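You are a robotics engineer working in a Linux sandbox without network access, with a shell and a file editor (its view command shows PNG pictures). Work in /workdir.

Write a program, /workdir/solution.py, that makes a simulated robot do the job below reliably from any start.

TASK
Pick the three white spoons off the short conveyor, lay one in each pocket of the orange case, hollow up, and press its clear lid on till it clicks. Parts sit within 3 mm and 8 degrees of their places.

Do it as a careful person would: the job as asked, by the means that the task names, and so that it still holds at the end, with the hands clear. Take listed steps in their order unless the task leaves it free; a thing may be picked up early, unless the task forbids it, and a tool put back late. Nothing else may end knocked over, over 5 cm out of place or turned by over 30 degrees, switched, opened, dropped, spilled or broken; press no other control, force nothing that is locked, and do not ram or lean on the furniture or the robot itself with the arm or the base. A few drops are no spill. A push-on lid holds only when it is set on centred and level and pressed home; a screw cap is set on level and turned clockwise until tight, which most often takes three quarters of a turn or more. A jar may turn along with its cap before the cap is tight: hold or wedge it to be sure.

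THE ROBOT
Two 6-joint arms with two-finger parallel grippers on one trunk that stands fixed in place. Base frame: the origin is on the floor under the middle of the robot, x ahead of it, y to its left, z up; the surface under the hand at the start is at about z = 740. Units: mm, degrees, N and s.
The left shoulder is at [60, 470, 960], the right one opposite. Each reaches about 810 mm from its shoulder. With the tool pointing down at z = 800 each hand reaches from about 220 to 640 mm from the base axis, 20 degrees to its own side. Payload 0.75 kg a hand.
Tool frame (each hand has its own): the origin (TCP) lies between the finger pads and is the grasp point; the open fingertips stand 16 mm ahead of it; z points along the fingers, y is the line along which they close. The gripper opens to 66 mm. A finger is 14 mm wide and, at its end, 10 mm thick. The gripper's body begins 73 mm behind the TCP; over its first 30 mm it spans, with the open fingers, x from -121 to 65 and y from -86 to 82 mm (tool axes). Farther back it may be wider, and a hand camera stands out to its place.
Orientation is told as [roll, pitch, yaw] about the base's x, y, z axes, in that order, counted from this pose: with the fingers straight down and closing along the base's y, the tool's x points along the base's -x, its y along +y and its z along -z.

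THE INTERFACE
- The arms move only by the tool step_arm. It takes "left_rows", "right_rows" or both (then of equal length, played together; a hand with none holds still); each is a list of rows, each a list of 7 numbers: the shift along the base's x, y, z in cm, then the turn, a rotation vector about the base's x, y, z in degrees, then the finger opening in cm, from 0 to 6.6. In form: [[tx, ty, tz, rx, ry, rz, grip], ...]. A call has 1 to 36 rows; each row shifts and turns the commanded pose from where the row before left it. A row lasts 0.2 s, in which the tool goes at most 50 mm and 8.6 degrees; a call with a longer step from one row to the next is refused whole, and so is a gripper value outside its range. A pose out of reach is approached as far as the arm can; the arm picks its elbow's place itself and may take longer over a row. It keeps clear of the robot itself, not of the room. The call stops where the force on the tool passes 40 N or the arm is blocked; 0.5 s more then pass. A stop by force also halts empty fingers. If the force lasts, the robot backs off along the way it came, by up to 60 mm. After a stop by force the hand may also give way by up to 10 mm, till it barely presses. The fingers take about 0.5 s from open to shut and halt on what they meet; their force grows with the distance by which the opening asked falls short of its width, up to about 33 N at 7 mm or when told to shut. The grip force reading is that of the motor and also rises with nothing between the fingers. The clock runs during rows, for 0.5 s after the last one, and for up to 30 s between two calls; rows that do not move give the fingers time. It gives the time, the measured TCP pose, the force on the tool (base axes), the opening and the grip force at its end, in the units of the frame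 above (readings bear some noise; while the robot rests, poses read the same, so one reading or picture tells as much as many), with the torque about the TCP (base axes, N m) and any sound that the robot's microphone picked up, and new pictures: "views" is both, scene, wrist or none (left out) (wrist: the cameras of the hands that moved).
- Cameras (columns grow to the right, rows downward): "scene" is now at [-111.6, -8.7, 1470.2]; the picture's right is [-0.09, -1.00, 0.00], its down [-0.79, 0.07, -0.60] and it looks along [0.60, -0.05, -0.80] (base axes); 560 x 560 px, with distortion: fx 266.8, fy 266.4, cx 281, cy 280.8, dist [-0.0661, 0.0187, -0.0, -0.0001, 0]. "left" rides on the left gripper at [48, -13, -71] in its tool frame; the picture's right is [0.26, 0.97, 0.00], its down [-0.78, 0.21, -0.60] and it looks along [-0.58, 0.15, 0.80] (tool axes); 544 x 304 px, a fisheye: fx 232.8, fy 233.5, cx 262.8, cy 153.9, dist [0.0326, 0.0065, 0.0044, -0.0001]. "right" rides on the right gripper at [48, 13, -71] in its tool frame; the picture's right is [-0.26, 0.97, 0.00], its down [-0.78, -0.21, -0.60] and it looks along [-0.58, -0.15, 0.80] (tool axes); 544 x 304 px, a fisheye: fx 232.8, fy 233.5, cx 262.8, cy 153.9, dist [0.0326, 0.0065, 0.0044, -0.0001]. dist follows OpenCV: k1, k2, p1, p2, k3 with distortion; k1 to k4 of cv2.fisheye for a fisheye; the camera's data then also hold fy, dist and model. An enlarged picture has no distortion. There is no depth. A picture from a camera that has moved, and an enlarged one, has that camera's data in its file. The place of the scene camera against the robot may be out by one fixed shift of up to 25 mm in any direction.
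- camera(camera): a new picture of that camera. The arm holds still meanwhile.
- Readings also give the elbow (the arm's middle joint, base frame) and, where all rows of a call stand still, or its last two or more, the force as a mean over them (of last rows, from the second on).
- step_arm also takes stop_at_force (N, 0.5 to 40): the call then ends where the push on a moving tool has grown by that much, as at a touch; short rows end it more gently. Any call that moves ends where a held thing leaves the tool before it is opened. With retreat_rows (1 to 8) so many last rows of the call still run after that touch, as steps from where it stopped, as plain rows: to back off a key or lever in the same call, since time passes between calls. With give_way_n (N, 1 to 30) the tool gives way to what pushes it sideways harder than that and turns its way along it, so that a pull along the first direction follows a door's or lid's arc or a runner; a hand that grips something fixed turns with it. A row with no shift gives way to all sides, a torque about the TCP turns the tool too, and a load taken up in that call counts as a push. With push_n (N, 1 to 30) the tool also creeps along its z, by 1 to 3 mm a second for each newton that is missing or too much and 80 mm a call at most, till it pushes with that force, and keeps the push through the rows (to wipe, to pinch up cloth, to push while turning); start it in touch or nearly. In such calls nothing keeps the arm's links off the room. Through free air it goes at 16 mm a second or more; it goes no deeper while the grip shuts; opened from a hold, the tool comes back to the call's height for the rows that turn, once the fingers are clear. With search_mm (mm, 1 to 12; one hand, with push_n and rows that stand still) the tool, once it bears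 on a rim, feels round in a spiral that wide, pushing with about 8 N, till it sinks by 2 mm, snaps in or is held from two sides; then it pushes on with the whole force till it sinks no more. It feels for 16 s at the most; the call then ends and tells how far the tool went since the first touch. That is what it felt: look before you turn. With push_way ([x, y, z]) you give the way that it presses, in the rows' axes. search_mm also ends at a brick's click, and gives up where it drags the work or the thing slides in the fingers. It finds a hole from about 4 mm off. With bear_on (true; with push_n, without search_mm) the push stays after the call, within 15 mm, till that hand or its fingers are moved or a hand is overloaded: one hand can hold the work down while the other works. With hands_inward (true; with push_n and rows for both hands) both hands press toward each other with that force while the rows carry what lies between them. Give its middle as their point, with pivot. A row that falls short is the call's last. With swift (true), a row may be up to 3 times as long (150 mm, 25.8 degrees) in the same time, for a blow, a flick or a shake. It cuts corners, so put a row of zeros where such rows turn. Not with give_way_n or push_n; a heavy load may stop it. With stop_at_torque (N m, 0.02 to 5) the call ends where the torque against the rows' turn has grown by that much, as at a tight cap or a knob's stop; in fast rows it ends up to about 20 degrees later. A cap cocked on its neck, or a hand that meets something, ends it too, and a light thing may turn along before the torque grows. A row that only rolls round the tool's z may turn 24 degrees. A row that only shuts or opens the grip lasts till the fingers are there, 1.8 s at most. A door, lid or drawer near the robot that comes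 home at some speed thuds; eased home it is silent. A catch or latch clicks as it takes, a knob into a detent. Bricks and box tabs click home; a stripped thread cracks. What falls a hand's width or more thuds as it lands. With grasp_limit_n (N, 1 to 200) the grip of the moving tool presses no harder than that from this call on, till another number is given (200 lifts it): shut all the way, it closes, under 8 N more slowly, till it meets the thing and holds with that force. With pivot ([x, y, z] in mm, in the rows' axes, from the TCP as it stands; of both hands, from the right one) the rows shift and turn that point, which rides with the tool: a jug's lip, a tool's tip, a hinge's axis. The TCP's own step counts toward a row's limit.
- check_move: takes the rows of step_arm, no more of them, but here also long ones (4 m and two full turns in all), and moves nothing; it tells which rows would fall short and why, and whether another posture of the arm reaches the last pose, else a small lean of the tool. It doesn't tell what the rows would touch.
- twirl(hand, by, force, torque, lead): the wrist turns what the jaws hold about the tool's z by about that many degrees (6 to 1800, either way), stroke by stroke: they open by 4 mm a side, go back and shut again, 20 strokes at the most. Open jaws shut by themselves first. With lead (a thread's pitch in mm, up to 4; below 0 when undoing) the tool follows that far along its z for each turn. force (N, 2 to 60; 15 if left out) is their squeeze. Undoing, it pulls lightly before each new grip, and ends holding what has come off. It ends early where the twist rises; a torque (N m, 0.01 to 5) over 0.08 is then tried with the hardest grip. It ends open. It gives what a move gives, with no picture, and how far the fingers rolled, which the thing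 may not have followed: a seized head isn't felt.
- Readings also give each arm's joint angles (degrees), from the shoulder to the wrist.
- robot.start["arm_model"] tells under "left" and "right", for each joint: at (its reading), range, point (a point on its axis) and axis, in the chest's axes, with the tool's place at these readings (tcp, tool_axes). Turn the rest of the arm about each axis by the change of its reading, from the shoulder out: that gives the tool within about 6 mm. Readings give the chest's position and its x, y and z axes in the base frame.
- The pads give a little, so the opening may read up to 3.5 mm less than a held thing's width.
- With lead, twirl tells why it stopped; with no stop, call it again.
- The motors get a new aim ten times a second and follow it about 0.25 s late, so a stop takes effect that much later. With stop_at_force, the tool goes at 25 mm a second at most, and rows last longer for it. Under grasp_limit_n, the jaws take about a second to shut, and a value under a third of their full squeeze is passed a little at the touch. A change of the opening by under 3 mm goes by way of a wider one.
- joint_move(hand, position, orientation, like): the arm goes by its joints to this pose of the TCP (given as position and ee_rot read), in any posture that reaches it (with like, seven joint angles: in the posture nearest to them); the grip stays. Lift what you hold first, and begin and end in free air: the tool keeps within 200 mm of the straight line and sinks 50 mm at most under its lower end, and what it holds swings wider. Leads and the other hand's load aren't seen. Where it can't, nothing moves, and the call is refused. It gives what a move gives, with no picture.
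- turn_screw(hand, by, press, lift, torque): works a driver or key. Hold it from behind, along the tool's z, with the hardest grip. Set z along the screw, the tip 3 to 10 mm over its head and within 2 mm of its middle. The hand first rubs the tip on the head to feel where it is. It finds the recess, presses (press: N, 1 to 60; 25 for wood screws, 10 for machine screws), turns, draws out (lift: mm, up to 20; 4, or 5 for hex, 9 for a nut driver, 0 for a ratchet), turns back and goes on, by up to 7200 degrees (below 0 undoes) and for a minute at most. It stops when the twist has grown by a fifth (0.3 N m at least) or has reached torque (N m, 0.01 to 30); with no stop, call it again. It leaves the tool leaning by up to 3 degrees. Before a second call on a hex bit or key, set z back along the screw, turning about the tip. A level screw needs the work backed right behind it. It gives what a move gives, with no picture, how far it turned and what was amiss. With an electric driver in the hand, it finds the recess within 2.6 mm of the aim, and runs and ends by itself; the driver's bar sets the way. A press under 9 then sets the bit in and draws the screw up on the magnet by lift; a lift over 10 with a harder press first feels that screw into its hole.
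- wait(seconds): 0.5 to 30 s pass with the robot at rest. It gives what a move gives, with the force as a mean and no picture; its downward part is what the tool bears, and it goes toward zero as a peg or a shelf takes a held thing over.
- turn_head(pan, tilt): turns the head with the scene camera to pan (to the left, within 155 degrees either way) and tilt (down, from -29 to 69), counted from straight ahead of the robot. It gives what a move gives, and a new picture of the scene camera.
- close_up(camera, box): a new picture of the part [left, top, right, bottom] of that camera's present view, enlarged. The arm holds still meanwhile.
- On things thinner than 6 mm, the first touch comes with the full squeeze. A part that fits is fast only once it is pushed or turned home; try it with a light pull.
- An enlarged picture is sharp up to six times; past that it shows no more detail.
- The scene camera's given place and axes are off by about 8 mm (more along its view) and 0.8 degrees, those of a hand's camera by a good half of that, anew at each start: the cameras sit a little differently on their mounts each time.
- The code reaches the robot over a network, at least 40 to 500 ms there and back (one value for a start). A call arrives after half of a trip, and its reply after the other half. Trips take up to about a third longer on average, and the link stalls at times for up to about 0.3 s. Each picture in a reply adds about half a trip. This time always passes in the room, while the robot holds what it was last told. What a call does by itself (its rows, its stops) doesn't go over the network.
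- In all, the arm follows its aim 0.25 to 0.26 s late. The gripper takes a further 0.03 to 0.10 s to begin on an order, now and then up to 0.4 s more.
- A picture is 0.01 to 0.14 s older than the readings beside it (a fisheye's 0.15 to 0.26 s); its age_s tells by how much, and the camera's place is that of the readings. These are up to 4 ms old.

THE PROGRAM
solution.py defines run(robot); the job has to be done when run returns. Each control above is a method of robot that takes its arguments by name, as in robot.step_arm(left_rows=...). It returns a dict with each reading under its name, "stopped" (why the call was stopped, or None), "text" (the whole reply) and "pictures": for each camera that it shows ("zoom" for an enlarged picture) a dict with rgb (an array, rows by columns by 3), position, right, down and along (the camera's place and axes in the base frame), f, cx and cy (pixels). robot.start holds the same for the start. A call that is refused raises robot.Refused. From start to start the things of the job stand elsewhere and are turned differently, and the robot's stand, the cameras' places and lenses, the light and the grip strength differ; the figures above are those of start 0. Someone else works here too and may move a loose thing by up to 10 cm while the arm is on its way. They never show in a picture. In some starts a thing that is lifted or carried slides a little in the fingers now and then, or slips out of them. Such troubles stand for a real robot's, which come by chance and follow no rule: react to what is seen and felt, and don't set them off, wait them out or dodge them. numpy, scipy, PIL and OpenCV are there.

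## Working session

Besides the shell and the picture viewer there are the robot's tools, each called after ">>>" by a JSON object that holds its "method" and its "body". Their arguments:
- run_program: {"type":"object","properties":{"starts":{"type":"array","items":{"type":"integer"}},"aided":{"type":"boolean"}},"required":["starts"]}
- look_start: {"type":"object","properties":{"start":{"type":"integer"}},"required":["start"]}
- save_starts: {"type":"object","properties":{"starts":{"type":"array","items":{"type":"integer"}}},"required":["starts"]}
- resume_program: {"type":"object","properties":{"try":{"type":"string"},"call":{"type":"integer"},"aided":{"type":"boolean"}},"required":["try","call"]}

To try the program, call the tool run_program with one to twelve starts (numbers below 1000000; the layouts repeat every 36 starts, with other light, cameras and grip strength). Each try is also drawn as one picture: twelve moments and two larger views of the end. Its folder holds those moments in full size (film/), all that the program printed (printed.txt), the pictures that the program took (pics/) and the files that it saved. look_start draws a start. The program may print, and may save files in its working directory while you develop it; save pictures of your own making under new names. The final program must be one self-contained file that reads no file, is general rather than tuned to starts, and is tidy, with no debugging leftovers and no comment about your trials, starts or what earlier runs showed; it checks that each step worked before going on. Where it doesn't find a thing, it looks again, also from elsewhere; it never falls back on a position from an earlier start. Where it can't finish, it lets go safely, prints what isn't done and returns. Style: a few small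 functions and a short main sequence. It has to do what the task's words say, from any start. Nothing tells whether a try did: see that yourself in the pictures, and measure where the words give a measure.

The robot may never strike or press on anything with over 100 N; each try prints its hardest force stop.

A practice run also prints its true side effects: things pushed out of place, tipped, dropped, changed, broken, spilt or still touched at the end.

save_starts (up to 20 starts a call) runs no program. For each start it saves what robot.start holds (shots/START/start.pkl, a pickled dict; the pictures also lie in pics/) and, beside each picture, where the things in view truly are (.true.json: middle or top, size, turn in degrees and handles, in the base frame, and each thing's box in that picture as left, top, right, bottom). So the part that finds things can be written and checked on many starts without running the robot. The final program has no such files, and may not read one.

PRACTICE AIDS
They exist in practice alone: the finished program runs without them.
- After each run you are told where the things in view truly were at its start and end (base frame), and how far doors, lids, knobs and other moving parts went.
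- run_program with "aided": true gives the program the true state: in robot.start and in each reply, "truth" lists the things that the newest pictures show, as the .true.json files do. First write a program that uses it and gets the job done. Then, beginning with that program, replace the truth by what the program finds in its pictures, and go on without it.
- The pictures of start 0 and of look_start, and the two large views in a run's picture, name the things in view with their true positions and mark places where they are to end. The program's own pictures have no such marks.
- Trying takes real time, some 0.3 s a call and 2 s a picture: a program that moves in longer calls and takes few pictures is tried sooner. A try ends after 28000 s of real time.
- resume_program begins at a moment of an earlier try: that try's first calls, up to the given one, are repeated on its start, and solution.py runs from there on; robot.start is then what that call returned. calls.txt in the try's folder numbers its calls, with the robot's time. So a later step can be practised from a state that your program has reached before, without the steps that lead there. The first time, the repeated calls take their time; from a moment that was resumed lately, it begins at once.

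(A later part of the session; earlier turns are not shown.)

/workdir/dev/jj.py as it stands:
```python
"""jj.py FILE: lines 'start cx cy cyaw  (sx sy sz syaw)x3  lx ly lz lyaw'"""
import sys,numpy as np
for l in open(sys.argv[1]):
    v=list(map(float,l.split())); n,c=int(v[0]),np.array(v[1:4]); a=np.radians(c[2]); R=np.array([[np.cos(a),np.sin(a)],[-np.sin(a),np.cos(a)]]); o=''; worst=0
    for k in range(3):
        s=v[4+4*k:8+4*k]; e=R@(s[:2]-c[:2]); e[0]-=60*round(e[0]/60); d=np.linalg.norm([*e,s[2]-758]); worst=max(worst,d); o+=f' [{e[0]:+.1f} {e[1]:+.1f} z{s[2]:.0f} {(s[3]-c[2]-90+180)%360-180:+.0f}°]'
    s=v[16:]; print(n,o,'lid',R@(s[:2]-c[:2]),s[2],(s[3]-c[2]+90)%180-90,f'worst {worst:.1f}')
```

```bash
cd /workdir; cat > /tmp/r68.txt <<E
186 340 211 103 326 269 758 -167 354 154 758 -167 340 211 758 -167 340 211 771 -77
187 357 -79 89 359 -19 758 179 357 -80 758 179 356 -139 758 180 357 -79 771 89
188 342 106 95 338 168 758 -176 343 105 758 -176 348 47 758 -175 342 106 771 95
189 335 353 -98 344 413 758 -9 334 353 758 -8 326 293 758 -8 335 353 771 -98
190 347 144 96 341 204 758 -175 348 142 758 -172 345 153 766 -161 318 -266 757 -90
191 336 95 -83 329 153 758 6 336 94 758 8 342 34 758 7 336 95 771 -84
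192 333 29 72 351 87 758 162 332 29 758 165 314 -29 758 163 333 29 771 -108
193 385 90 -76 370 148 758 13 398 31 758 14 385 90 758 14 385 90 771 -76
194 338 135 -77 325 193 758 13 352 76 758 13 338 135 758 14 338 135 771 -77
216 395 6 97 388 66 758 -173 396 5 758 -172 403 -54 758 -173 395 6 771 -83
E
python3 dev/jj.py /tmp/r68.txt; cd dev; python3 w4.py 068 /tmp/r68.txt; cat job.py
```

```text
186  [-0.3 +0.6 z758 +0°] [+1.3 -0.8 z758 +0°] [+0.0 +0.0 z758 +0°] lid [0. 0.] 771.0 0.0 worst 1.5
187  [+0.0 -1.0 z758 +0°] [-1.0 -0.0 z758 +0°] [-0.0 -0.0 z758 +1°] lid [0. 0.] 771.0 0.0 worst 1.0
188  [+2.1 -1.4 z758 -1°] [-1.1 -0.9 z758 -1°] [+0.7 -0.8 z758 +0°] lid [0. 0.] 771.0 0.0 worst 2.5
189  [-0.7 +0.6 z758 -1°] [+0.1 -1.0 z758 +0°] [+0.7 -0.6 z758 +0°] lid [0. 0.] 771.0 0.0 worst 1.0
190  [+0.3 -0.3 z758 -1°] [-2.1 -0.8 z758 +2°] [+9.2 +1.0 z766 +13°] lid [-404.72265167   71.69780491] 757.0 -6.0 worst 12.2
191  [+1.6 +0.1 z758 -1°] [+1.0 -0.1 z758 +1°] [+1.3 -1.5 z758 +0°] lid [0. 0.] 771.0 -1.0 worst 2.0
192  [+0.7 +0.8 z758 +0°] [-0.3 +1.0 z758 +3°] [-1.0 +0.1 z758 +1°] lid [0. 0.] 771.0 0.0 worst 1.1
193  [+0.1 -0.5 z758 -1°] [+0.4 -1.7 z758 +0°] [+0.0 +0.0 z758 +0°] lid [0. 0.] 771.0 0.0 worst 1.7
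194  [+0.6 +0.4 z758 +0°] [+0.6 +0.4 z758 +0°] [+0.0 +0.0 z758 +1°] lid [0. 0.] 771.0 0.0 worst 0.7
216  [+0.4 -0.4 z758 +0°] [-1.1 -0.9 z758 +1°] [-0.5 -0.6 z758 +0°] lid [0. 0.] 771.0 0.0 worst 1.4
# ---------------------------------------------------------------- choosing what to move, with which hand, to where

def pinches(point, depth, leans, rolls=(0,)):
    """Tool poses that pinch a thing across at a point, the pads' lowest corner `depth` below it, and their costs."""
    poses, costs = [], []
    for lean, yaw, roll in product(leans, (0, 180), rolls):
        corner = np.copysign(7, lean)
        lowest = frame((corner * np.cos(np.radians(2 * lean)), 0, -depth), (0, 180 + lean, 0))
        poses.append(frame(point, (roll, 0, 0)) @ turned(z=yaw) @ lowest @ frame((corner, 0, -16)))
        costs.append(((lean - 5) / 35) ** 2 + (roll / 3) ** 2 * (1 + (lean / 22) ** 2))
    return np.array(poses), np.array(costs)


def upturned_pinches():
    """Hollow down, a spoon is widest on the ground. Pads hold it only standing flat there on both sides of the rim,
    or leaning so far back that their lowest corner meets the stub."""
    rim, stub = pinches((3.5, 0, 0), -2, (0,))[0], pinches((-26, 0, 0), -2, (-42, -37, 37, 42))[0]
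    return np.r_[rim, stub[stub[:, 0, 2] > 0]], np.zeros(6)


Part = namedtuple("Part", "name shape opening widths squeeze footprint carry_height doubt play grasps grasp_costs")
A_SPOON = Part("spoon", SPOON, 44, (29, 37), 9, (34, 18), TRAVEL, TILTED, (4, 1, 3, 3, 6, 3),
               *pinches((3.3, 0, 7.6), 5.2, range(-30, 41, 10), (0, -4, 4)))
AN_UPTURNED = Part("upturned spoon", UPTURNED, 44, (10, 37), 4, (34, 18), 900, TILTED, None, *upturned_pinches())
THE_LID = Part("lid", HANDLE, 34, (12, 20), 200, (96, 46), 900, LOOSE, (4, .5, 4, .1, .1, .3),
               *pinches((0, 0, 27), 9, range(-10, 31, 5)))
A_RAKE = Part("fingertips", None, 12, None, 0, None, TRAVEL, None, None, *pinches((0, 0, 0), -2.6, range(-40, 41, 10)))
DRAG_FORCE, SPOON_TOP = 3.5, [(3, 0, 6), (-15, 0, 6), (21, 0, 6), (3, 10, 6), (3, -10, 6), (3, 14, 7), (3, -14, 7)]
Carry = namedtuple("Carry", "cost arm part source grasp stop goal")


def effort(place, part, poses, ground):
    """How awkward it is to hold the part there, by arm, pose and grasp."""
    tools = np.array(poses)[:, None] @ part.grasps
    strains = [strain(arm, tools, ground, part.opening, part.carry_height) for arm in place.arms]
    return np.array(strains) + part.grasp_costs / 2


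def free_spots(place, part, ground):
    """Places between the arms where the part would lie on the bare table or, if it is a spoon, on the bare belt."""
    xs, ys = (np.linspace(-half, half, half // 6 + 1) for half in np.add(part.footprint, 12))
    side = 166 + part.footprint[0]
    choices = product(place.belt[0, 3] + np.arange(-200, 30, 12), range(-side, side + 1, 15), range(0, 360, 15))
    spots = np.array([frame((x, y, 0), (0, 0, yaw)) for x, y, yaw in choices])
    heights = ground(apply(spots, list(product(xs, ys, [0]))))
    spots[:, 2, 3] = heights[:, 0]
    spots = spots[(heights == TABLE).all(1) | (heights == BELT).all(1) & (part is not THE_LID)]
    return np.random.default_rng(0).permutation(spots)[:1000]


def routes(place, part, goals, ground):
    """Where the part may be put, the goals and then free spots, and the cost from there on by arm, place and grasp."""
    spots = free_spots(place, part, ground)
    at_spot = effort(place, part, spots, ground)
    costs = at_goal = effort(place, part, goals, ground) - abs(goals[:, 1:2, 3]) / 300
    for _ in range(2):
        onward = (at_spot + costs.min(1, keepdims=True)).min((0, 2))
        costs = np.concatenate([at_goal, at_spot + onward[:, None] + 2], 1)
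    return np.r_[goals, spots], costs


def plan_carry(place, part, source, goals, limit=np.inf):
    """The easiest carry toward a goal. It ends on a free spot where no grasp suits both the source and a goal."""
    if not len(goals):
        raise Setback(f"there is no room for the {part.name}")
    ground = place.relief(source)
    (stops, costs), at_source = routes(place, part, goals, ground), effort(place, part, [source], ground)
    way = norm((source - stops)[..., 0], axis=1) / 10 + norm((source - stops)[..., 3], axis=1) / 1500
    variety = np.random.default_rng(place.setbacks).random(at_source.shape) * min(place.setbacks, 2) * .7
    costs = costs + np.where(at_source < limit, at_source + variety, np.inf) + way[:, None]
    arm, stop, grasp = np.unravel_index(costs.argmin(), costs.shape)
    goal = stop if stop < len(goals) else None
    return Carry(costs.min(), place.arms[arm], part, source, part.grasps[grasp], stops[stop], goal)


def easiest(costs):
    if not np.isfinite(costs.min()):
        raise Setback("no hand reaches the thing that has to be slid")
    return np.unravel_index(costs.argmin(), costs.shape)


def plan_slide(place, part, spoon, goals):
    """The arm, its pose behind the spoon or else on top of it, the shortest clear shift to where the spoon is easy to
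    pinch, and the force to press on it with."""
    def under_rail(points):
        return np.where((ground(points) == BELT) & (points[..., 2] < TABLE + RAIL_LOW - 12), TABLE, ground(points))

    outline, slides = apply(spoon, np.concatenate(SPOON.solids) * (1.1, 1.2, 0)), []
    for bearing, length in product(range(0, 360, 15), range(25, 101, 15)):
        middle = frame(spoon[:3, 3], (0, 0, bearing))
        shift = middle[:3, 0] * length
        slides.append((middle @ frame((apply(inv(middle), outline)[:, 0].min() - 10, 0, 0)), shift, 0))
        slides += [(frame(spoon[:3, :3] @ top) @ middle, shift, DRAG_FORCE) for top in SPOON_TOP]
    starts, shifts, forces = map(np.array, zip(*slides))
    moves, ground = np.array([frame(shift) for shift in shifts]), place.relief(spoon)
    swept = ground(outline + (np.linspace(.1, 1, 10)[:, None, None] * shifts)[:, :, None])
    onward = routes(place, part, goals, ground)[1].min(1, keepdims=True) / 2
    onward = (onward + effort(place, part, moves @ spoon, ground)).min((0, 2))
    costs = 20 * (abs(swept - spoon[2, 3]) > 3).mean((0, 2)) + np.minimum(norm(shifts, axis=1) / 60 + onward, 10)
    costs += (forces > 0) * (2 + abs(inv(spoon) @ starts)[:, :2, 3] @ (.03, .2))
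    costs[ground((moves @ spoon)[:, :3, 3]) > spoon[2, 3] + RAIL_LOW] = np.inf
    rakes = np.minimum(effort(place, A_RAKE, starts, ground), effort(place, A_RAKE, starts, under_rail) + 3)
    arm, k, rake = easiest(rakes + effort(place, A_RAKE, moves @ starts, ground) + costs[:, None])
    tool = inv(spoon) @ starts[k] @ A_RAKE.grasps[rake]
    return place.arms[arm], tool, shifts[k] * (1 + 8 / norm(shifts[k])), forces[k]


# ---------------------------------------------------------------- handling

def spot(picture, shape, expected, doubt):
    """The thing's pose, if it lies near where it is expected."""
    seen = locate(picture, shape, expected[:3, 3], 30, doubt, yaw_of(expected) + np.arange(-20, 21, 10), .42)
    if seen is None:
        raise Setback("a thing is no longer where it was")
    return lying(seen, seen[2, 3])


def confirm(picture, shape, expected, doubt, least=.3):
    """The thing's exact pose, if it lies where it is expected."""
    seen, score = refit(picture, shape, expected, doubt)
    if score < least:
        raise Setback("a thing does not look as expected")
    return seen


def line_up(arm, case):
    """Note how the load sits in the fingers and tell where the case is, from one picture."""
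    picture = arm.look()
    held = confirm(picture._replace(pose=arm.mount), arm.load.shape, inv(arm.grasp), arm.load.play, .2)
    arm.grasp = inv(held)
    return confirm(picture.without(arm.load.shape, arm.pose @ held, 8), CASE, case, FLAT, .17)


def lower(arm, tool):
    arm.settle(tool, within=1.1, tries=5)
    if gap(tool, arm.pose)[2] > 4.5:
        arm.move(raised(arm.pose, 35))
        raise Setback("something holds the fingers up")


def pick_up(place, carry):
    arm, part, pose, grasp = carry[1:5]
    arm.travel(overlook(pose @ grasp), opening=part.opening)
    place.failures.append(pose)
    pose = spot(place.view(arm, pose), part.shape, pose, part.doubt)
    arm.move(raised(pose @ grasp, 20))
    pose = confirm(place.view(arm, pose), part.shape, pose, part.doubt)
    lower(arm, lying(pose, pose[2, 3]) @ grasp)
    if part is AN_UPTURNED:
        arm.follow([arm.pose, arm.pressing(arm.pose, 3.5)])
        arm.grip(0, grasp_limit_n=A_SPOON.squeeze)
    arm.grip(0, grasp_limit_n=part.squeeze)
    arm.load, arm.grasp, arm.taken_from = part, grasp, arm.pose @ inv(grasp)
    if not part.widths[0] < arm.width < part.widths[1]:
        let_go(arm)
        raise Setback(f"the fingers missed the {part.name}")
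    place.failures.pop()
    if part is THE_LID and place.overhang(pose) > -15:
        arm.taken_from = frame((-20 - place.overhang(pose), 0, 0)) @ arm.taken_from
        arm.move(raised(arm.pose, 4))
        arm.move(raised(arm.taken_from @ grasp, 4), stride=6)


def let_go(arm):
    opening, arm.load = arm.load.opening, None
    arm.grip(opening)
    arm.move(raised(arm.pose, 35))


def bring(place, arm, tool):
    """Carry the load to above the tool pose, no higher than the things on the way need."""
    poses = arm.swing(*(hovering(pose, arm.load.carry_height) for pose in (arm.pose, tool)))
    points = apply(poses, np.r_[apply(inv(arm.grasp), box(*arm.load.footprint, 0, 8)), HAND, HAND * (1, -1, 1)])
    ground = place.relief()(points + [[[[0, 0, 0]]], [[[22, 0, 0]]]]).max(0)
    spare = (points[..., 2] - np.maximum(ground, TABLE + 24)).min(1) - 24
    poses[:, 2, 3] -= np.maximum(minimum_filter1d(spare, 3), 0)
    arm.move(hovering(arm.pose, poses[0, 2, 3]))
    arm.follow([arm.pose, *poses[1:], hovering(tool, poses[-1, 2, 3])])


def set_down(place, arm, pose):
    bring(place, arm, tool := pose @ arm.grasp)
    try:
        arm.move(raised(tool, 16))
        arm.move(raised(tool, 2.5), stride=4)
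    finally:
        let_go(arm)


def put_back(place):
    """Return to where it was taken from whatever a hand still holds."""
    for arm in place.arms:
        if arm.load:
            arm.grip(0)
        if arm.load and arm.width > 3:
            set_down(place, arm, arm.taken_from)
        arm.load = None


def is_seated(picture, pocket, within):
    """Whether a spoon lies down in the pocket, near its middle; less is allowed toward the tip, where it can slide."""
    pose, score = refit(picture, SPOON, pocket, TILTED)
    miss = gap(np.eye(4), inv(pocket) @ pose)
    return score > .3 and norm(miss[:2] + (.5, 0)) < within and (abs(miss[2:]) < (2.5, 5, 3.8, 5)).all()


def check_pockets(place):
    """Look closely at the pockets, since a falling thing may have pushed a spoon off its place."""
    arm = place.arms[int(place.case[1, 3] < 0)]
    arm.travel(viewpoints(arm, place.case[:3, 3], place.relief(), 1)[0], opening=66)
    picture = place.view(arm, place.case)
    arm.park()
    pockets = confirm(picture, CASE, place.case, FLAT) @ POCKETS
    place.filled, place.checked = {k for k in place.filled if is_seated(picture, pockets[k], 2.4)}, True
    return len(place.filled) == 3


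def lay_in(place, arm, pocket):
    """Lay the held spoon in a pocket and check that it has gone down into it."""
    bring(place, arm, raised(place.case @ pocket @ arm.grasp, 45))
    case = line_up(arm, place.case)
    arm.move(raised(case @ pocket @ arm.grasp, 25))
    case = line_up(arm, case)
    goal = frame((-.3, 0, 0)) @ case @ pocket @ arm.grasp
    arm.settle(raised(goal, 11), within=(.8, .8, 1.8, .7, .7, .8))
    tips = apply(inv(case @ pocket) @ goal, np.concatenate(fingers(A_SPOON.opening).solids))[:, 2].min()
    arm.settle(raised(goal, np.clip(3 - tips, 2.5, 5)), within=(1.2, 1.2, 2, 2, 2, 2), tries=3)
    let_go(arm)
    picture = arm.look()
    if not is_seated(picture, confirm(picture, CASE, case, FLAT) @ pocket, 2.2 if place.setbacks else 1.85):
        raise Setback("the spoon has not gone down into its pocket")


def hook_on(arm, case, tool, corner):
    """Lower one corner of the lid past the case's corner, draw the lid against it, and level it."""
    def at(offset, height, tilt):
        return case @ frame((*offset * corner, height), np.array([-3.2 * corner[1], 1.6 * corner[0], 0]) * tilt) @ tool

    arm.settle(at(3.5, 15, 1), within=(1, 1, 1.8, .7, .7, .6))
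    arm.lead = np.zeros(6)
    arm.settle(at(3.5, 7, 1), within=1.5, tries=3)
    for goal in (at(-3, 6.5, 1), at(-4, 6.5, 1), at(-5, -1, 0)):
        arm.move(goal, stride=2)


def press(arm):
    """Press harder and harder until the lid clicks, then relax; tell whether it clicked."""
    start = arm.pose
    aims = [start, *(arm.pressing(start, force) for force in range(9, 25, 3))]
    for step in zip(aims, aims[1:]):
        arm.follow(step)
        if clicked := "snap" in str(arm.reply.get("heard")):
            break
    arm.relax()
    return clicked


def press_on(place, arm, seat):
    """Set the held lid on the case, by one corner after another until it sinks onto its seat, and press it home."""
    case, planned = place.case, arm.grasp
    bring(place, arm, case @ seat @ planned)
    for corner in np.array([(1, 1), (-1, -1), (-1, 1), (1, -1)]) * np.sign(case[0, 1]):
        arm.travel(overlook(case @ seat @ arm.grasp, THE_LID.carry_height), THE_LID.carry_height)
        case = line_up(arm, case)
        arm.move(raised(case @ seat @ arm.grasp, 62))
        case = line_up(arm, case)
        if distance(arm.grasp, planned) > 6:
            raise Setback("the lid has slid in the fingers")
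        hook_on(arm, case, seat @ arm.grasp, corner)
        if gap(case @ seat @ arm.grasp, arm.pose)[2] < 5.5 and press(arm):
            return let_go(arm)
    raise Setback("the lid does not click")


def rake(arm, tool, shift, force):
    """Lower the fingertips behind an edge, or press them on a top with a force, and draw them along."""
    arm.move(raised(tool, 15))
    lower(arm, tool)
    aims = [frame(shift * part) @ arm.pressing(tool, force) for part in np.linspace(0, 1, int(norm(shift) / 3) + 2)]
    arm.follow([arm.pose, *aims])
    arm.follow([aims[-1], frame(shift * -4 / norm(shift) + (0, 0, 20)) @ arm.pose])


def draw_out(place, shape, pose, room):
    """Slide the case or the lid until it has this much room to the rail: by the case's channel, or by friction."""
    end, side = np.sign(pose[0, :2])
    top = INSERT_TOP if shape is CASE else LID_TOP
    holds = [((30 * end, 1.4, POCKET_FLOOR), 0, 0)] if shape is CASE else []
    holds += [((x * end, y * side, top - 2), DRAG_FORCE, 2 + abs(x - 10) / 40)
              for x, y in product((-85, -30, 30, 85), (-28, -36))]
    points, forces, costs = map(np.array, zip(*holds))
    holds = np.array([frame(point, (0, 0, 90)) for point in points])
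    arm, k, grasp = easiest(effort(place, A_RAKE, pose @ holds, place.relief()) + costs[:, None])
    arm, tool, place.checked = place.arms[arm], holds[k] @ A_RAKE.grasps[grasp], False
    arm.travel(overlook(pose @ tool), opening=0)
    pose = confirm(place.view(arm, pose), shape, pose, FLAT)
    length = min(14 + (place.overhang(pose) + room + 4) / 1.3, 45 if forces[k] else 80)
    rake(arm, pose @ tool, pose[:3, 1] * -side * length, forces[k])


def slide_spoon(place, part, spoon, goals):
    """Slide a spoon that is hard to pinch to a better place; if it lies behind the case, make room first."""
    x, y, z = gap(place.case, spoon)[:3]
    if x > 0 and abs(y) < 115 and z < 8 and place.overhang(place.case) > -50:
        return draw_out(place, CASE, place.case, 70)
    place.failures.append(spoon)
    arm, tool, shift, force = plan_slide(place, part, spoon, goals)
    arm.travel(overlook(spoon @ tool), opening=A_RAKE.opening)
    with suppress(Setback):
        spoon = spot(place.view(arm, spoon), part.shape, spoon, TILTED)
    rake(arm, spoon @ tool, shift, force)


def turn_over(place, spoon):
    """Take a spoon that lies hollow down by its stub, stand it on its tip and let it tip on to its back;
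    or take it by its rim to where that can be done."""
    on_its_tip = frame((34, 0, 0), (0, 0, 180)) @ turned(y=100) @ frame((-34, 0, 0))
    goals, tries = free_spots(place, AN_UPTURNED, place.relief()) @ on_its_tip, place.failures_at(spoon) % 4
    allowed = np.where(AN_UPTURNED.grasps[:, 0, 3] > 0, tries < 3, tries < 2 and not place.on_case(spoon))
    carry = plan_carry(place, AN_UPTURNED, spoon, goals, 9 * allowed)
    if np.isinf(carry.cost):
        return slide_spoon(place, AN_UPTURNED, spoon, goals)
    pick_up(place, carry)
    place.failures.append(spoon)
    set_down(place, carry.arm, carry.stop)


def open_pockets(place, spoon):
    """The pockets that no spoon but this one lies in or on."""
    others = [pose for pose in place.spoons if pose is not spoon]
    return [k for k, pocket in enumerate(place.case @ POCKETS)
            if k not in place.filled and all(distance(pocket, other) > 42 for other in others)]


def fill_a_pocket(place):
    """Lay a loose spoon in an empty pocket, first one that lies astray on the case; or bring one nearer to it."""
    choices = []
    for spoon in place.astray() or place.spoons:
        if empty := open_pockets(place, spoon):
            limit = 9 if place.astray() else (1.8, 9, 0)[place.failures_at(spoon) % 3]
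            choices.append((plan_carry(place, A_SPOON, spoon, place.case @ POCKETS[empty], limit), empty))
    if not choices:
        raise Setback("no pocket is free")
    carry, empty = min(choices, key=lambda choice: (choice[0].cost, place.failures_at(choice[0].source)))
    if np.isinf(carry.cost):
        return slide_spoon(place, A_SPOON, carry.source, place.case @ POCKETS[empty])
    pick_up(place, carry)
    if carry.goal is None:
        return set_down(place, carry.arm, carry.stop)
    lay_in(place, carry.arm, POCKETS[empty[carry.goal]])
    place.filled.add(empty[carry.goal])


def bring_within_reach(place):
    """Where no hand can carry the lid, slide it out from under the rail, or else the case toward the robot."""
    if place.overhang(place.lid) > 0:
        return draw_out(place, HANDLE, place.lid, RAIL_GAP)
    if place.overhang(place.case) < -50:
        raise Setback("no hand can carry the lid")
    draw_out(place, CASE, place.case, 15 - place.overhang(place.case))


def move_lid(place):
    """Press the lid on, or bring it nearer to the case; if it lies loose on the case, lay it aside."""
    goals = free_spots(place, THE_LID, place.relief(place.lid)) if place.covered() else place.case @ SEATS
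    carry = plan_carry(place, THE_LID, place.lid, goals)
    if np.isinf(carry.cost):
        return bring_within_reach(place)
    pick_up(place, carry)
    if carry.goal is None or place.covered():
        return set_down(place, carry.arm, carry.stop)
    press_on(place, carry.arm, SEATS[carry.goal])
    place.closed = True


# ---------------------------------------------------------------- the job

def advance(place):
    """Look at the table and take the next step; tell whether the job is done."""
    put_back(place)
    if not place.calibrated:
        calibrate(place)
    place.survey()
    if place.lacks_something():
        place.search()
    if place.lacks_something():
        raise Setback("the case, the lid or a white spoon is not to be seen")
    if place.closed and norm(gap(place.case, place.lid)[:2]) < 8:
        return True
    place.closed = False
    if place.covered():
        move_lid(place)
    elif place.upturned:
        turn_over(place, place.upturned[0])
    elif place.overhang(place.case) > -RAIL_GAP and not place.astray():
        draw_out(place, CASE, place.case, RAIL_GAP)
    elif len(place.filled) < 3:
        fill_a_pocket(place)
    elif place.checked or check_pockets(place):
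        move_lid(place)
    return False


def run(robot):
    place = Workplace(robot)
    for _ in range(50):
        try:
            if advance(place):
                print("Done: the three white spoons are in the case and its lid has clicked on.")
                return
            place.setbacks = 0
        except (Setback, robot.Refused) as setback:
            print("Starting the step again:", setback)
            place.setbacks, place.checked = place.setbacks + 1, False
            if place.setbacks == 10:
                break
    with suppress(Setback, robot.Refused):
        put_back(place)
        for arm in place.arms:
            arm.park()
    print(f"Not done: {len(place.filled)} of 3 spoons are in their pockets, and the lid is not pressed on.")
```

View /workdir/runs/068_start190/film.png

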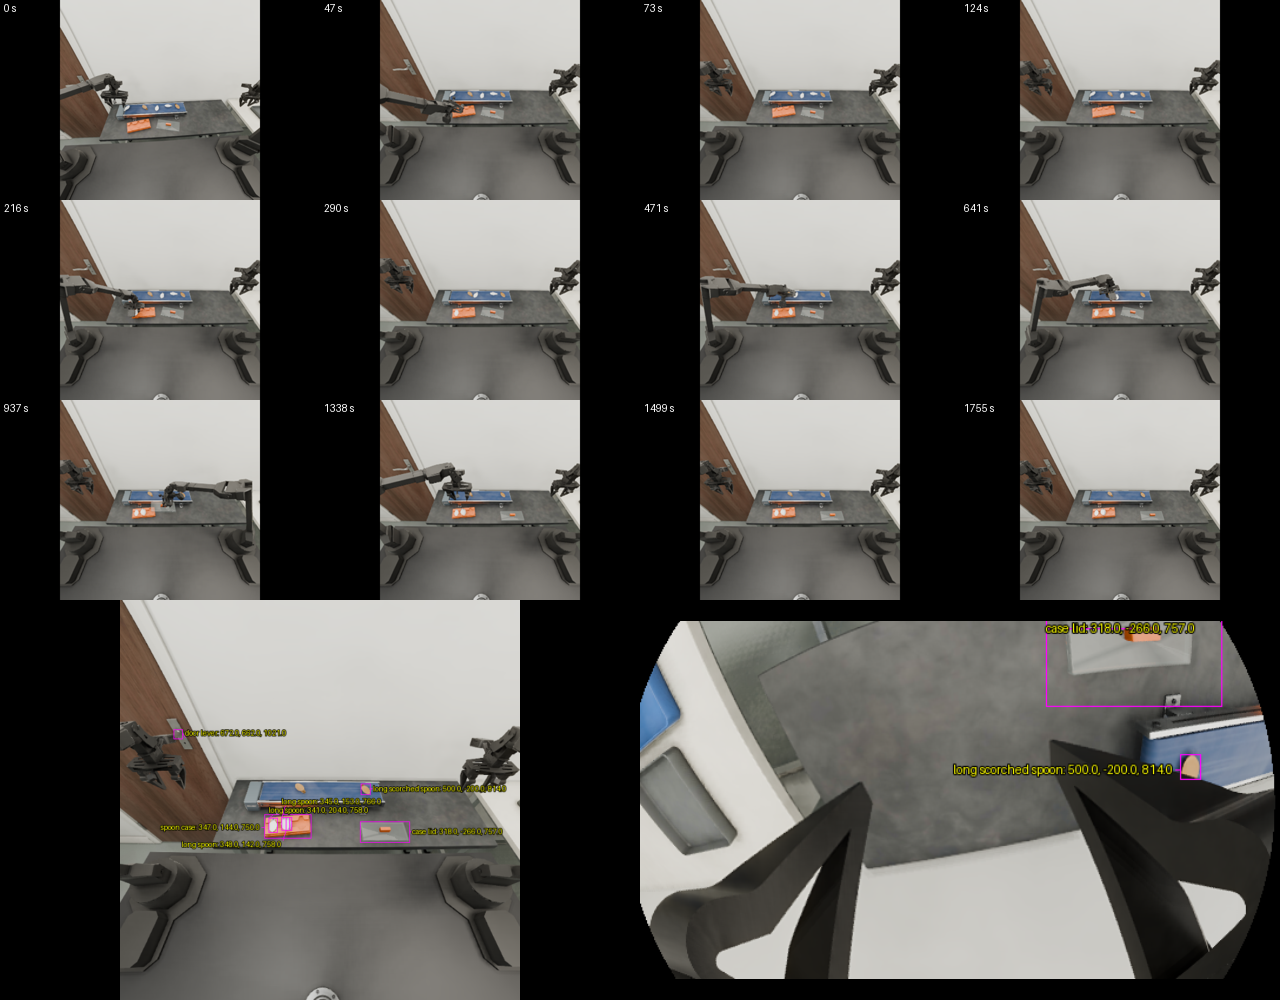

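```bash
cd /workdir; cmp solution.py dev/v68/solution.py && echo same; cat dev/world.py; ls runs/068_start190/pics | tail -30
```

```text
same
# ---------------------------------------------------------------- the workplace

LEVEL, FLAT = (8, 8, 1, .5, .5, 15), (8, 8, 4, .05, .05, 15)
LOOSE, TILTED, ROUGH = (8, 8, 4, 1.5, 1.5, 15), (8, 8, 2, 8, 8, 15), (20, 20, 20, 1, 1, 15)
HAND = np.array([(68, 25, -60), (60, 25, -110), (65, 50, -75), (30, 86, -73), (-30, 86, -73),
                 (-75, 50, -78), (-121, 45, -88), (-121, 45, -150)])
FINGER = np.array([(x * side, y, z) for side in (-1, 1)
                   for x, y, z in ((7, 0, 16), (7, 10, 16), (12, 15, -7), (18, 22, -30))])
HALF_TURN, FULL_TURN = range(0, 180, 10), range(0, 360, 10)


def is_white(picture, spoon):
    bowl = picture.mask(Shape(SPOON.solids[:1], None), spoon) * picture.clear > 0
    return bowl.any() and np.median(warmth(picture.rgb[bowl])) < .15


def is_hollow_up(picture, spoon):
    """Whether the dark cells between the ribs of its stub show."""
    pixels = picture.pixels(apply(spoon, list(product(np.arange(-32, -17, .5), (-1.5, 0, 1.5), [7.5]))))
    light = sample(picture.rgb.min(2) * picture.clear, pixels, outside=0).reshape(-1, 3).mean(1)
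    ribs = np.minimum(np.maximum.accumulate(light), np.maximum.accumulate(light[::-1])[::-1])
    return (ribs - light).max() > .07 * light.max()


class Workplace:
    """Where the conveyor, the case, the lid and the loose white spoons were last seen, and what is done."""

    def __init__(self, robot):
        self.robot, self.arms = robot, [Arm(robot, "left"), Arm(robot, "right")]
        self.head = robot.turn_head(pan=0, tilt=50)["pictures"]["scene"]
        self.gains, self.head_fix = white_balance(self.head["rgb"]), np.eye(4)
        self.belt = self.conveyor = self.rail = self.scorched = self.case = self.lid = None
        self.sightings, self.spoons, self.upturned, self.failures, self.filled = [], [], [], [], set()
        self.calibrated, self.checked, self.closed, self.setbacks = False, False, False, 0

    def head_view(self, pose, solid):
        """A close-up of a solid by the head camera."""
        centre = np.array([self.head["cx"], self.head["cy"]])
        head = Picture(None, None, self.head_fix @ camera_pose(self.head), self.head["f"], centre)
        corners = head.pixels(apply(pose, solid))
        picture = close_up(self.robot, "scene", corners.mean(0), np.ptp(corners, axis=0).max() / 2, self.gains)
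        return picture._replace(pose=self.head_fix @ picture.pose)

    def overview(self):
        """The table from above, joined from two close-ups taken with the arms out of the way."""
        for arm in self.arms:
            arm.park()
        halves = [self.head_view(frame((430, y, TABLE)), box(215, 280, 0, 60)) for y in (-250, 250)]
        right, left = (half.overhead((480, 0, 780), (310, 600), 1) for half in halves)
        top = right._replace(rgb=np.where(left.clear[..., None] > 0, left.rgb, right.rgb),
                             clear=np.maximum(left.clear, right.clear))
        self.find_belt(top)
        return top

    def find_belt(self, top):
        blue, brown = (cv2.morphologyEx(np.uint8(warmth(rgb) * top.clear > .17), cv2.MORPH_OPEN, np.ones((7, 7)))
                       for rgb in (top.rgb[..., ::-1], top.rgb))
        blue = top.point(np.argwhere(largest_patch(blue))[:, ::-1], BELT)
        if len(blue) < 15000:
            raise Setback("the conveyor is not to be seen")
        low, high = np.percentile(blue, (1, 99), axis=0)
        brown = top.point(np.argwhere(brown)[:, ::-1], BELT + 6)
        self.scorched = brown[brown[:, 0] > low[0] - 12]
        self.belt, half = frame((low + high) / 2) @ frame((0, 0, TABLE - BELT)), (high[1] - low[1]) / 2
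        track = np.concatenate([box(67, 0, RAIL_LOW, BELT - TABLE, y) for y in np.linspace(-half - 25, half + 25, 40)])
        self.conveyor = Shape([track, box(67, 33, 0, BELT - TABLE + 4, half + 47)], None)
        self.rail = Shape([track * (6 / 67, 1, 1) - (61, 0, 0)], None)

    def overhang(self, pose):
        """How far the case or the lid reaches under the conveyor's near rail."""
        return apply(pose, CASE.solids[0])[:, 0].max() - apply(self.belt, self.conveyor.solids[0])[:, 0].min()

    def relief(self, leaving_out=None):
        """A function that gives the height of the furniture and the things under any points."""
        def cells(points):
            return np.clip((points[..., :2] + (0, 800)) / 2, 0, (499, 799)).astype(np.int32)

        table, feet, wall = box(235, 600, -1, 0, -150), box(92, 300, 0, 1), box(200, 900, 0, 2000) + (385, 0, 0)
        solids = [apply(self.belt, solid) for solid in (table, feet, wall, *self.conveyor.solids)]
        solids.append(box(192, 800, 0, PLATFORM))
        for shape, pose in ((CASE, self.case), (LID, self.lid), *((SPOON, pose) for pose in self.spoons)):
            if pose is not None and pose is not leaving_out:
                solids += [apply(pose, solid) for solid in shape.solids]
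        heights = np.zeros((800, 500), np.float32)
        for solid in sorted(solids, key=lambda solid: solid[:, 2].max()):
            cv2.fillConvexPoly(heights, cv2.convexHull(cells(solid)), float(solid[:, 2].max()))
        heights[tuple(cells(self.scorched).T[::-1])] = BELT + 8
        return lambda points: heights[tuple(np.moveaxis(cells(points), -1, 0)[::-1])]

    def unhidden(self, picture, thing):
        """The picture without the conveyor, if that could hide a part of the thing."""
        return picture.without(self.conveyor, self.belt) if thing[2, 3] < BELT - 20 else picture

    def view(self, arm, thing):
        return self.unhidden(arm.look(), thing)

    def find_case(self, picture, doubt=LEVEL):
        beside = picture.without(self.conveyor, self.belt, 0)
        return locate(beside, CASE, (380, 0, TABLE), (170, 470), doubt, HALF_TURN, .28, (0, 180))

    def find_lid(self, picture):
        """The lid on its seat if it has been pressed on; else on the table, else loose on the filled case."""
        seat, beside = self.case @ SEATS[0], picture.without(self.conveyor, self.belt)
        lid, score = fit(picture, HANDLE, seat, LEVEL, NEAR)
        if not (self.closed and score > .35):
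            lid = locate(beside.without(CASE, self.case), HANDLE, (380, 0, TABLE), (170, 500), LEVEL, HALF_TURN, .35)
        if lid is None and len(self.filled) == 3:
            lid = locate(beside, HANDLE, seat[:3, 3], 100, LEVEL, HALF_TURN, .4)
        return lid if lid is not None and self.failures_at(lid) < 4 else None

    def find_spoons(self, picture, middle=(450, 0, 780), reach=(280, 520)):
        """Note what looks like a white spoon, either way round or up, on the belt, the table, the case or the lid."""
        ground = self.relief()
        for guess in islice(matches(picture.without(self.rail, self.belt, 1), SPOON, middle, reach, FULL_TURN), 20):
            pixel = picture.pixels(apply(guess, [(0, 0, 8)]))[0]
            points = [picture.point(pixel, height + 8) - (0, 0, 8) for height in (BELT, TABLE + 17, TABLE)]
            places = [frame(at, (0, 0, yaw_of(guess))) for at in points if at[2] - 5 < ground(at) < PLATFORM]
            if places and is_white(seen := self.unhidden(picture, places[0]), places[0]):
                for start in (places[0], places[0] @ frame((9, 0, 0), (0, 0, 180))):
                    sighting = *refit(seen, SPOON, start, TILTED), SPOON
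                    if not is_hollow_up(seen, sighting[0]):
                        sighting = *refit(seen, UPTURNED, start, TILTED), UPTURNED
                    self.sightings.append(sighting)

    def holds_spoon(self, picture, pocket):
        """Whether the pocket shows a white spoon, hollow up, that is not seen much better askew on it than in it."""
        pose, seated = fit(picture, SPOON, pocket, LOOSE, NEAR)
        askew = max((score for other, score, _ in self.sightings if distance(other, pocket) < 31), default=0)
        return is_white(picture, pocket) and is_hollow_up(picture, pose) and seated > askew - .35

    def choose_spoons(self, least):
        """Take the best sightings outside the filled pockets for the loose spoons, preferring those that show ribs."""
        for pose, score, shape in sorted(self.sightings, key=lambda seen: -seen[1] - .2 * (seen[2] is SPOON)):
            known = self.spoons + [self.case @ POCKETS[k] for k in self.filled]
            believed = score > (.3 if self.on_case(pose) else least) and self.failures_at(pose) < 6
            if believed and len(known) < 3 and all(distance(pose, other) > 31 for other in known):
                self.spoons.append(lying(pose, pose[2, 3]))
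                if shape is UPTURNED:
                    self.upturned.append(self.spoons[-1])

    def failures_at(self, pose):
        return sum(distance(pose, other) < 12 for other in self.failures)

    def on_case(self, pose):
        return (abs((inv(self.case) @ pose)[:3, 3]) < (105, 55, 40)).all()

    def astray(self):
        return [pose for pose in self.spoons if self.on_case(pose)]

    def covered(self):
        """Whether the lid lies on the case, wholly or in part."""
        lid = list(product(range(-95, 96, 10), range(-45, 46, 10), [0]))
        return self.lid is not None and (abs(apply(inv(self.case) @ self.lid, lid)) < (90, 40, 50)).all(1).any()

    def survey(self):
        top = self.overview()
        self.sightings, self.spoons, self.upturned, self.case, self.lid = [], [], [], self.find_case(top), None
        if self.case is None:
            return
        self.lid = self.find_lid(top)
        if not self.closed:
            near = self.head_view(self.case, box(125, 75, 0, 30))
            if self.lid is not None:
                top, near = top.without(HANDLE, self.lid), near.without(HANDLE, self.lid)
            self.find_spoons(top.without(CASE, self.case))
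            self.find_spoons(near, raised(self.case, 17)[:3, 3], 110)
            self.filled = {k for k in self.filled if self.covered() or self.holds_spoon(near, self.case @ POCKETS[k])}
            self.choose_spoons(.5)

    def lacks_something(self):
        return self.case is None or (self.lid is None if len(self.filled) == 3 else not self.spoons)

    def search(self):
        """Look over the table with the hand cameras for what the head camera has missed."""
        for arm in self.arms:
            for y in (330, 110):
                arm.travel(viewpoints(arm, (self.belt[0, 3] - 70, y * arm.side, 780), self.relief(), 1, 380)[0])
                picture = arm.look()
                self.case = self.find_case(picture, LOOSE) if self.case is None else self.case
                if self.case is not None:
                    self.lid = self.find_lid(picture) if self.lid is None else self.lid
                    self.find_spoons(picture)
            arm.park()
        for least in (.5, .3):
            if not self.spoons:
                self.choose_spoons(least)


def strain(arm, tools, ground, opening=66, height=TRAVEL):
    """How awkward each tool pose and the way to it are: infinite if out of reach or too near something."""
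    def clearance(side):
        points = apply(tools[room > 0], np.r_[side, side * (1, -1, 1)])
        return (points[..., 2] - ground(points)).min(-1)

    joints = inverse(np.stack([tools, hovering(tools, height), overlook(tools, height)]), arm.side) - arm.offsets
    room = np.minimum(joints - JOINT_LOW, JOINT_HIGH - joints).min((0, -1))
    cost, body, tips = np.full(room.shape, np.inf), clearance(HAND), clearance(FINGER + (0, opening / 2, 0))
    penalty = 2 * np.exp(-room[room > 0] / 4) + 3 * np.exp(-abs(body) / 10) + 4 * (tips < -2)
    cost[room > 0] = np.where((body > 6) & (tips > -6), penalty, np.inf)
    return np.where(tools[..., 2, 2] < -.35, cost, np.inf)


def viewpoints(arm, target, ground, count, nearest=220):
    """Tool poses, near the target and well apart, from which the hand camera looks at it."""
    angles = product(range(0, 360, 20), range(180, 105, -10), range(0, 360, 20))
    bearings = np.array([frame(target, (0, 0, a)) @ turned(y=b) @ turned(z=c) for a, b, c in angles])
    for away in range(nearest, 800, 40):
        tools = bearings @ frame((0, .15 * away, -away)) @ inv(arm.mount)
        tools = tools[(tools[:, 2, 3] > TRAVEL) & (tools[:, 2, 2] < -.75)]
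        tools = tools[strain(arm, tools, ground) < .5]
        if len(tools) > 3 * count:
            wrists, chosen = inverse(tools, arm.side)[:, 3:], [np.argmin(tools[:, 2, 2])]
            while len(chosen) < count:
                chosen.append(norm(wrists[:, None] - wrists[chosen], axis=2).min(1).argmax())
            return tools[sorted(chosen, key=lambda k: wrists[k, 2])]
    raise Setback(f"the {arm.name} camera cannot be brought to bear")


def case_views(place, arm, case):
    """Joint readings, the case as seen from each by the uncorrected arm, and how far off it was."""
    views = []
    for tool in viewpoints(arm, case[:3, 3], place.relief(), 5):
        arm.travel(tool)
        picture = arm.look()
        seen = locate(picture, CASE, case[:3, 3], 80, (20, 20, 15, 4, 4, 8), yaw_of(case) + np.arange(-10, 11, 5), .5)
        if seen is not None:
            views.append((arm, arm.joints, seen, distance(seen, picture.pose)))
    arm.park()
    if len(views) < 3:
        raise Setback(f"the {arm.name} camera does not show the case")
    return views


def calibrate(place):
    """Find both arms' joint offsets and the head camera's true place from views of the case."""
    for arm in place.arms:
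        arm.measure_camera()
    before = place.find_case(place.overview(), ROUGH)
    if before is None:
        raise Setback("the case is not to be seen")
    views = [view for arm in place.arms for view in case_views(place, arm, lying(before, TABLE))]

    def misses(unknown):
        case = frame((*unknown[:2], TABLE), (0, 0, unknown[2]))
        offsets = dict(zip(place.arms, unknown[3:].reshape(2, 6)))
        gaps = [gap(case, arm.correction(joints, offsets[arm]) @ seen) / (1, 1, 1, .4, .4, .4) * 210 / away
                for arm, joints, seen, away in views]
        return np.r_[np.ravel(gaps), unknown[3:] / np.tile((2, .4, .4, 3, 3, 3), 2)]

    solved = least_squares(misses, np.r_[before[:2, 3], yaw_of(before), np.zeros(12)], loss="soft_l1")
    after = place.find_case(place.overview(), ROUGH)
    if after is None or norm(gap(before, after)) > 12 or np.percentile(abs(solved.fun), 92) > 3:
        raise Setback("the views of the case do not agree")
    for arm, offsets in zip(place.arms, solved.x[3:].reshape(2, 6)):
        arm.offsets = offsets
    place.head_fix, place.calibrated = frame((*solved.x[:2], TABLE), (0, 0, solved.x[2])) @ inv(after), True


441_zoom.json
441_zoom.png
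443_zoom.json
443_zoom.png
444_zoom.json
444_zoom.png
445_zoom.json
445_zoom.png
447_zoom.json
447_zoom.png
449_zoom.json
449_zoom.png
452_zoom.json
452_zoom.png
455_zoom.json
455_zoom.png
457_zoom.json
457_zoom.png
458_zoom.json
458_zoom.png
459_zoom.json
459_zoom.png
461_zoom.json
461_zoom.png
463_zoom.json
463_zoom.png
466_zoom.json
466_zoom.png
468_zoom.json
468_zoom.png
```

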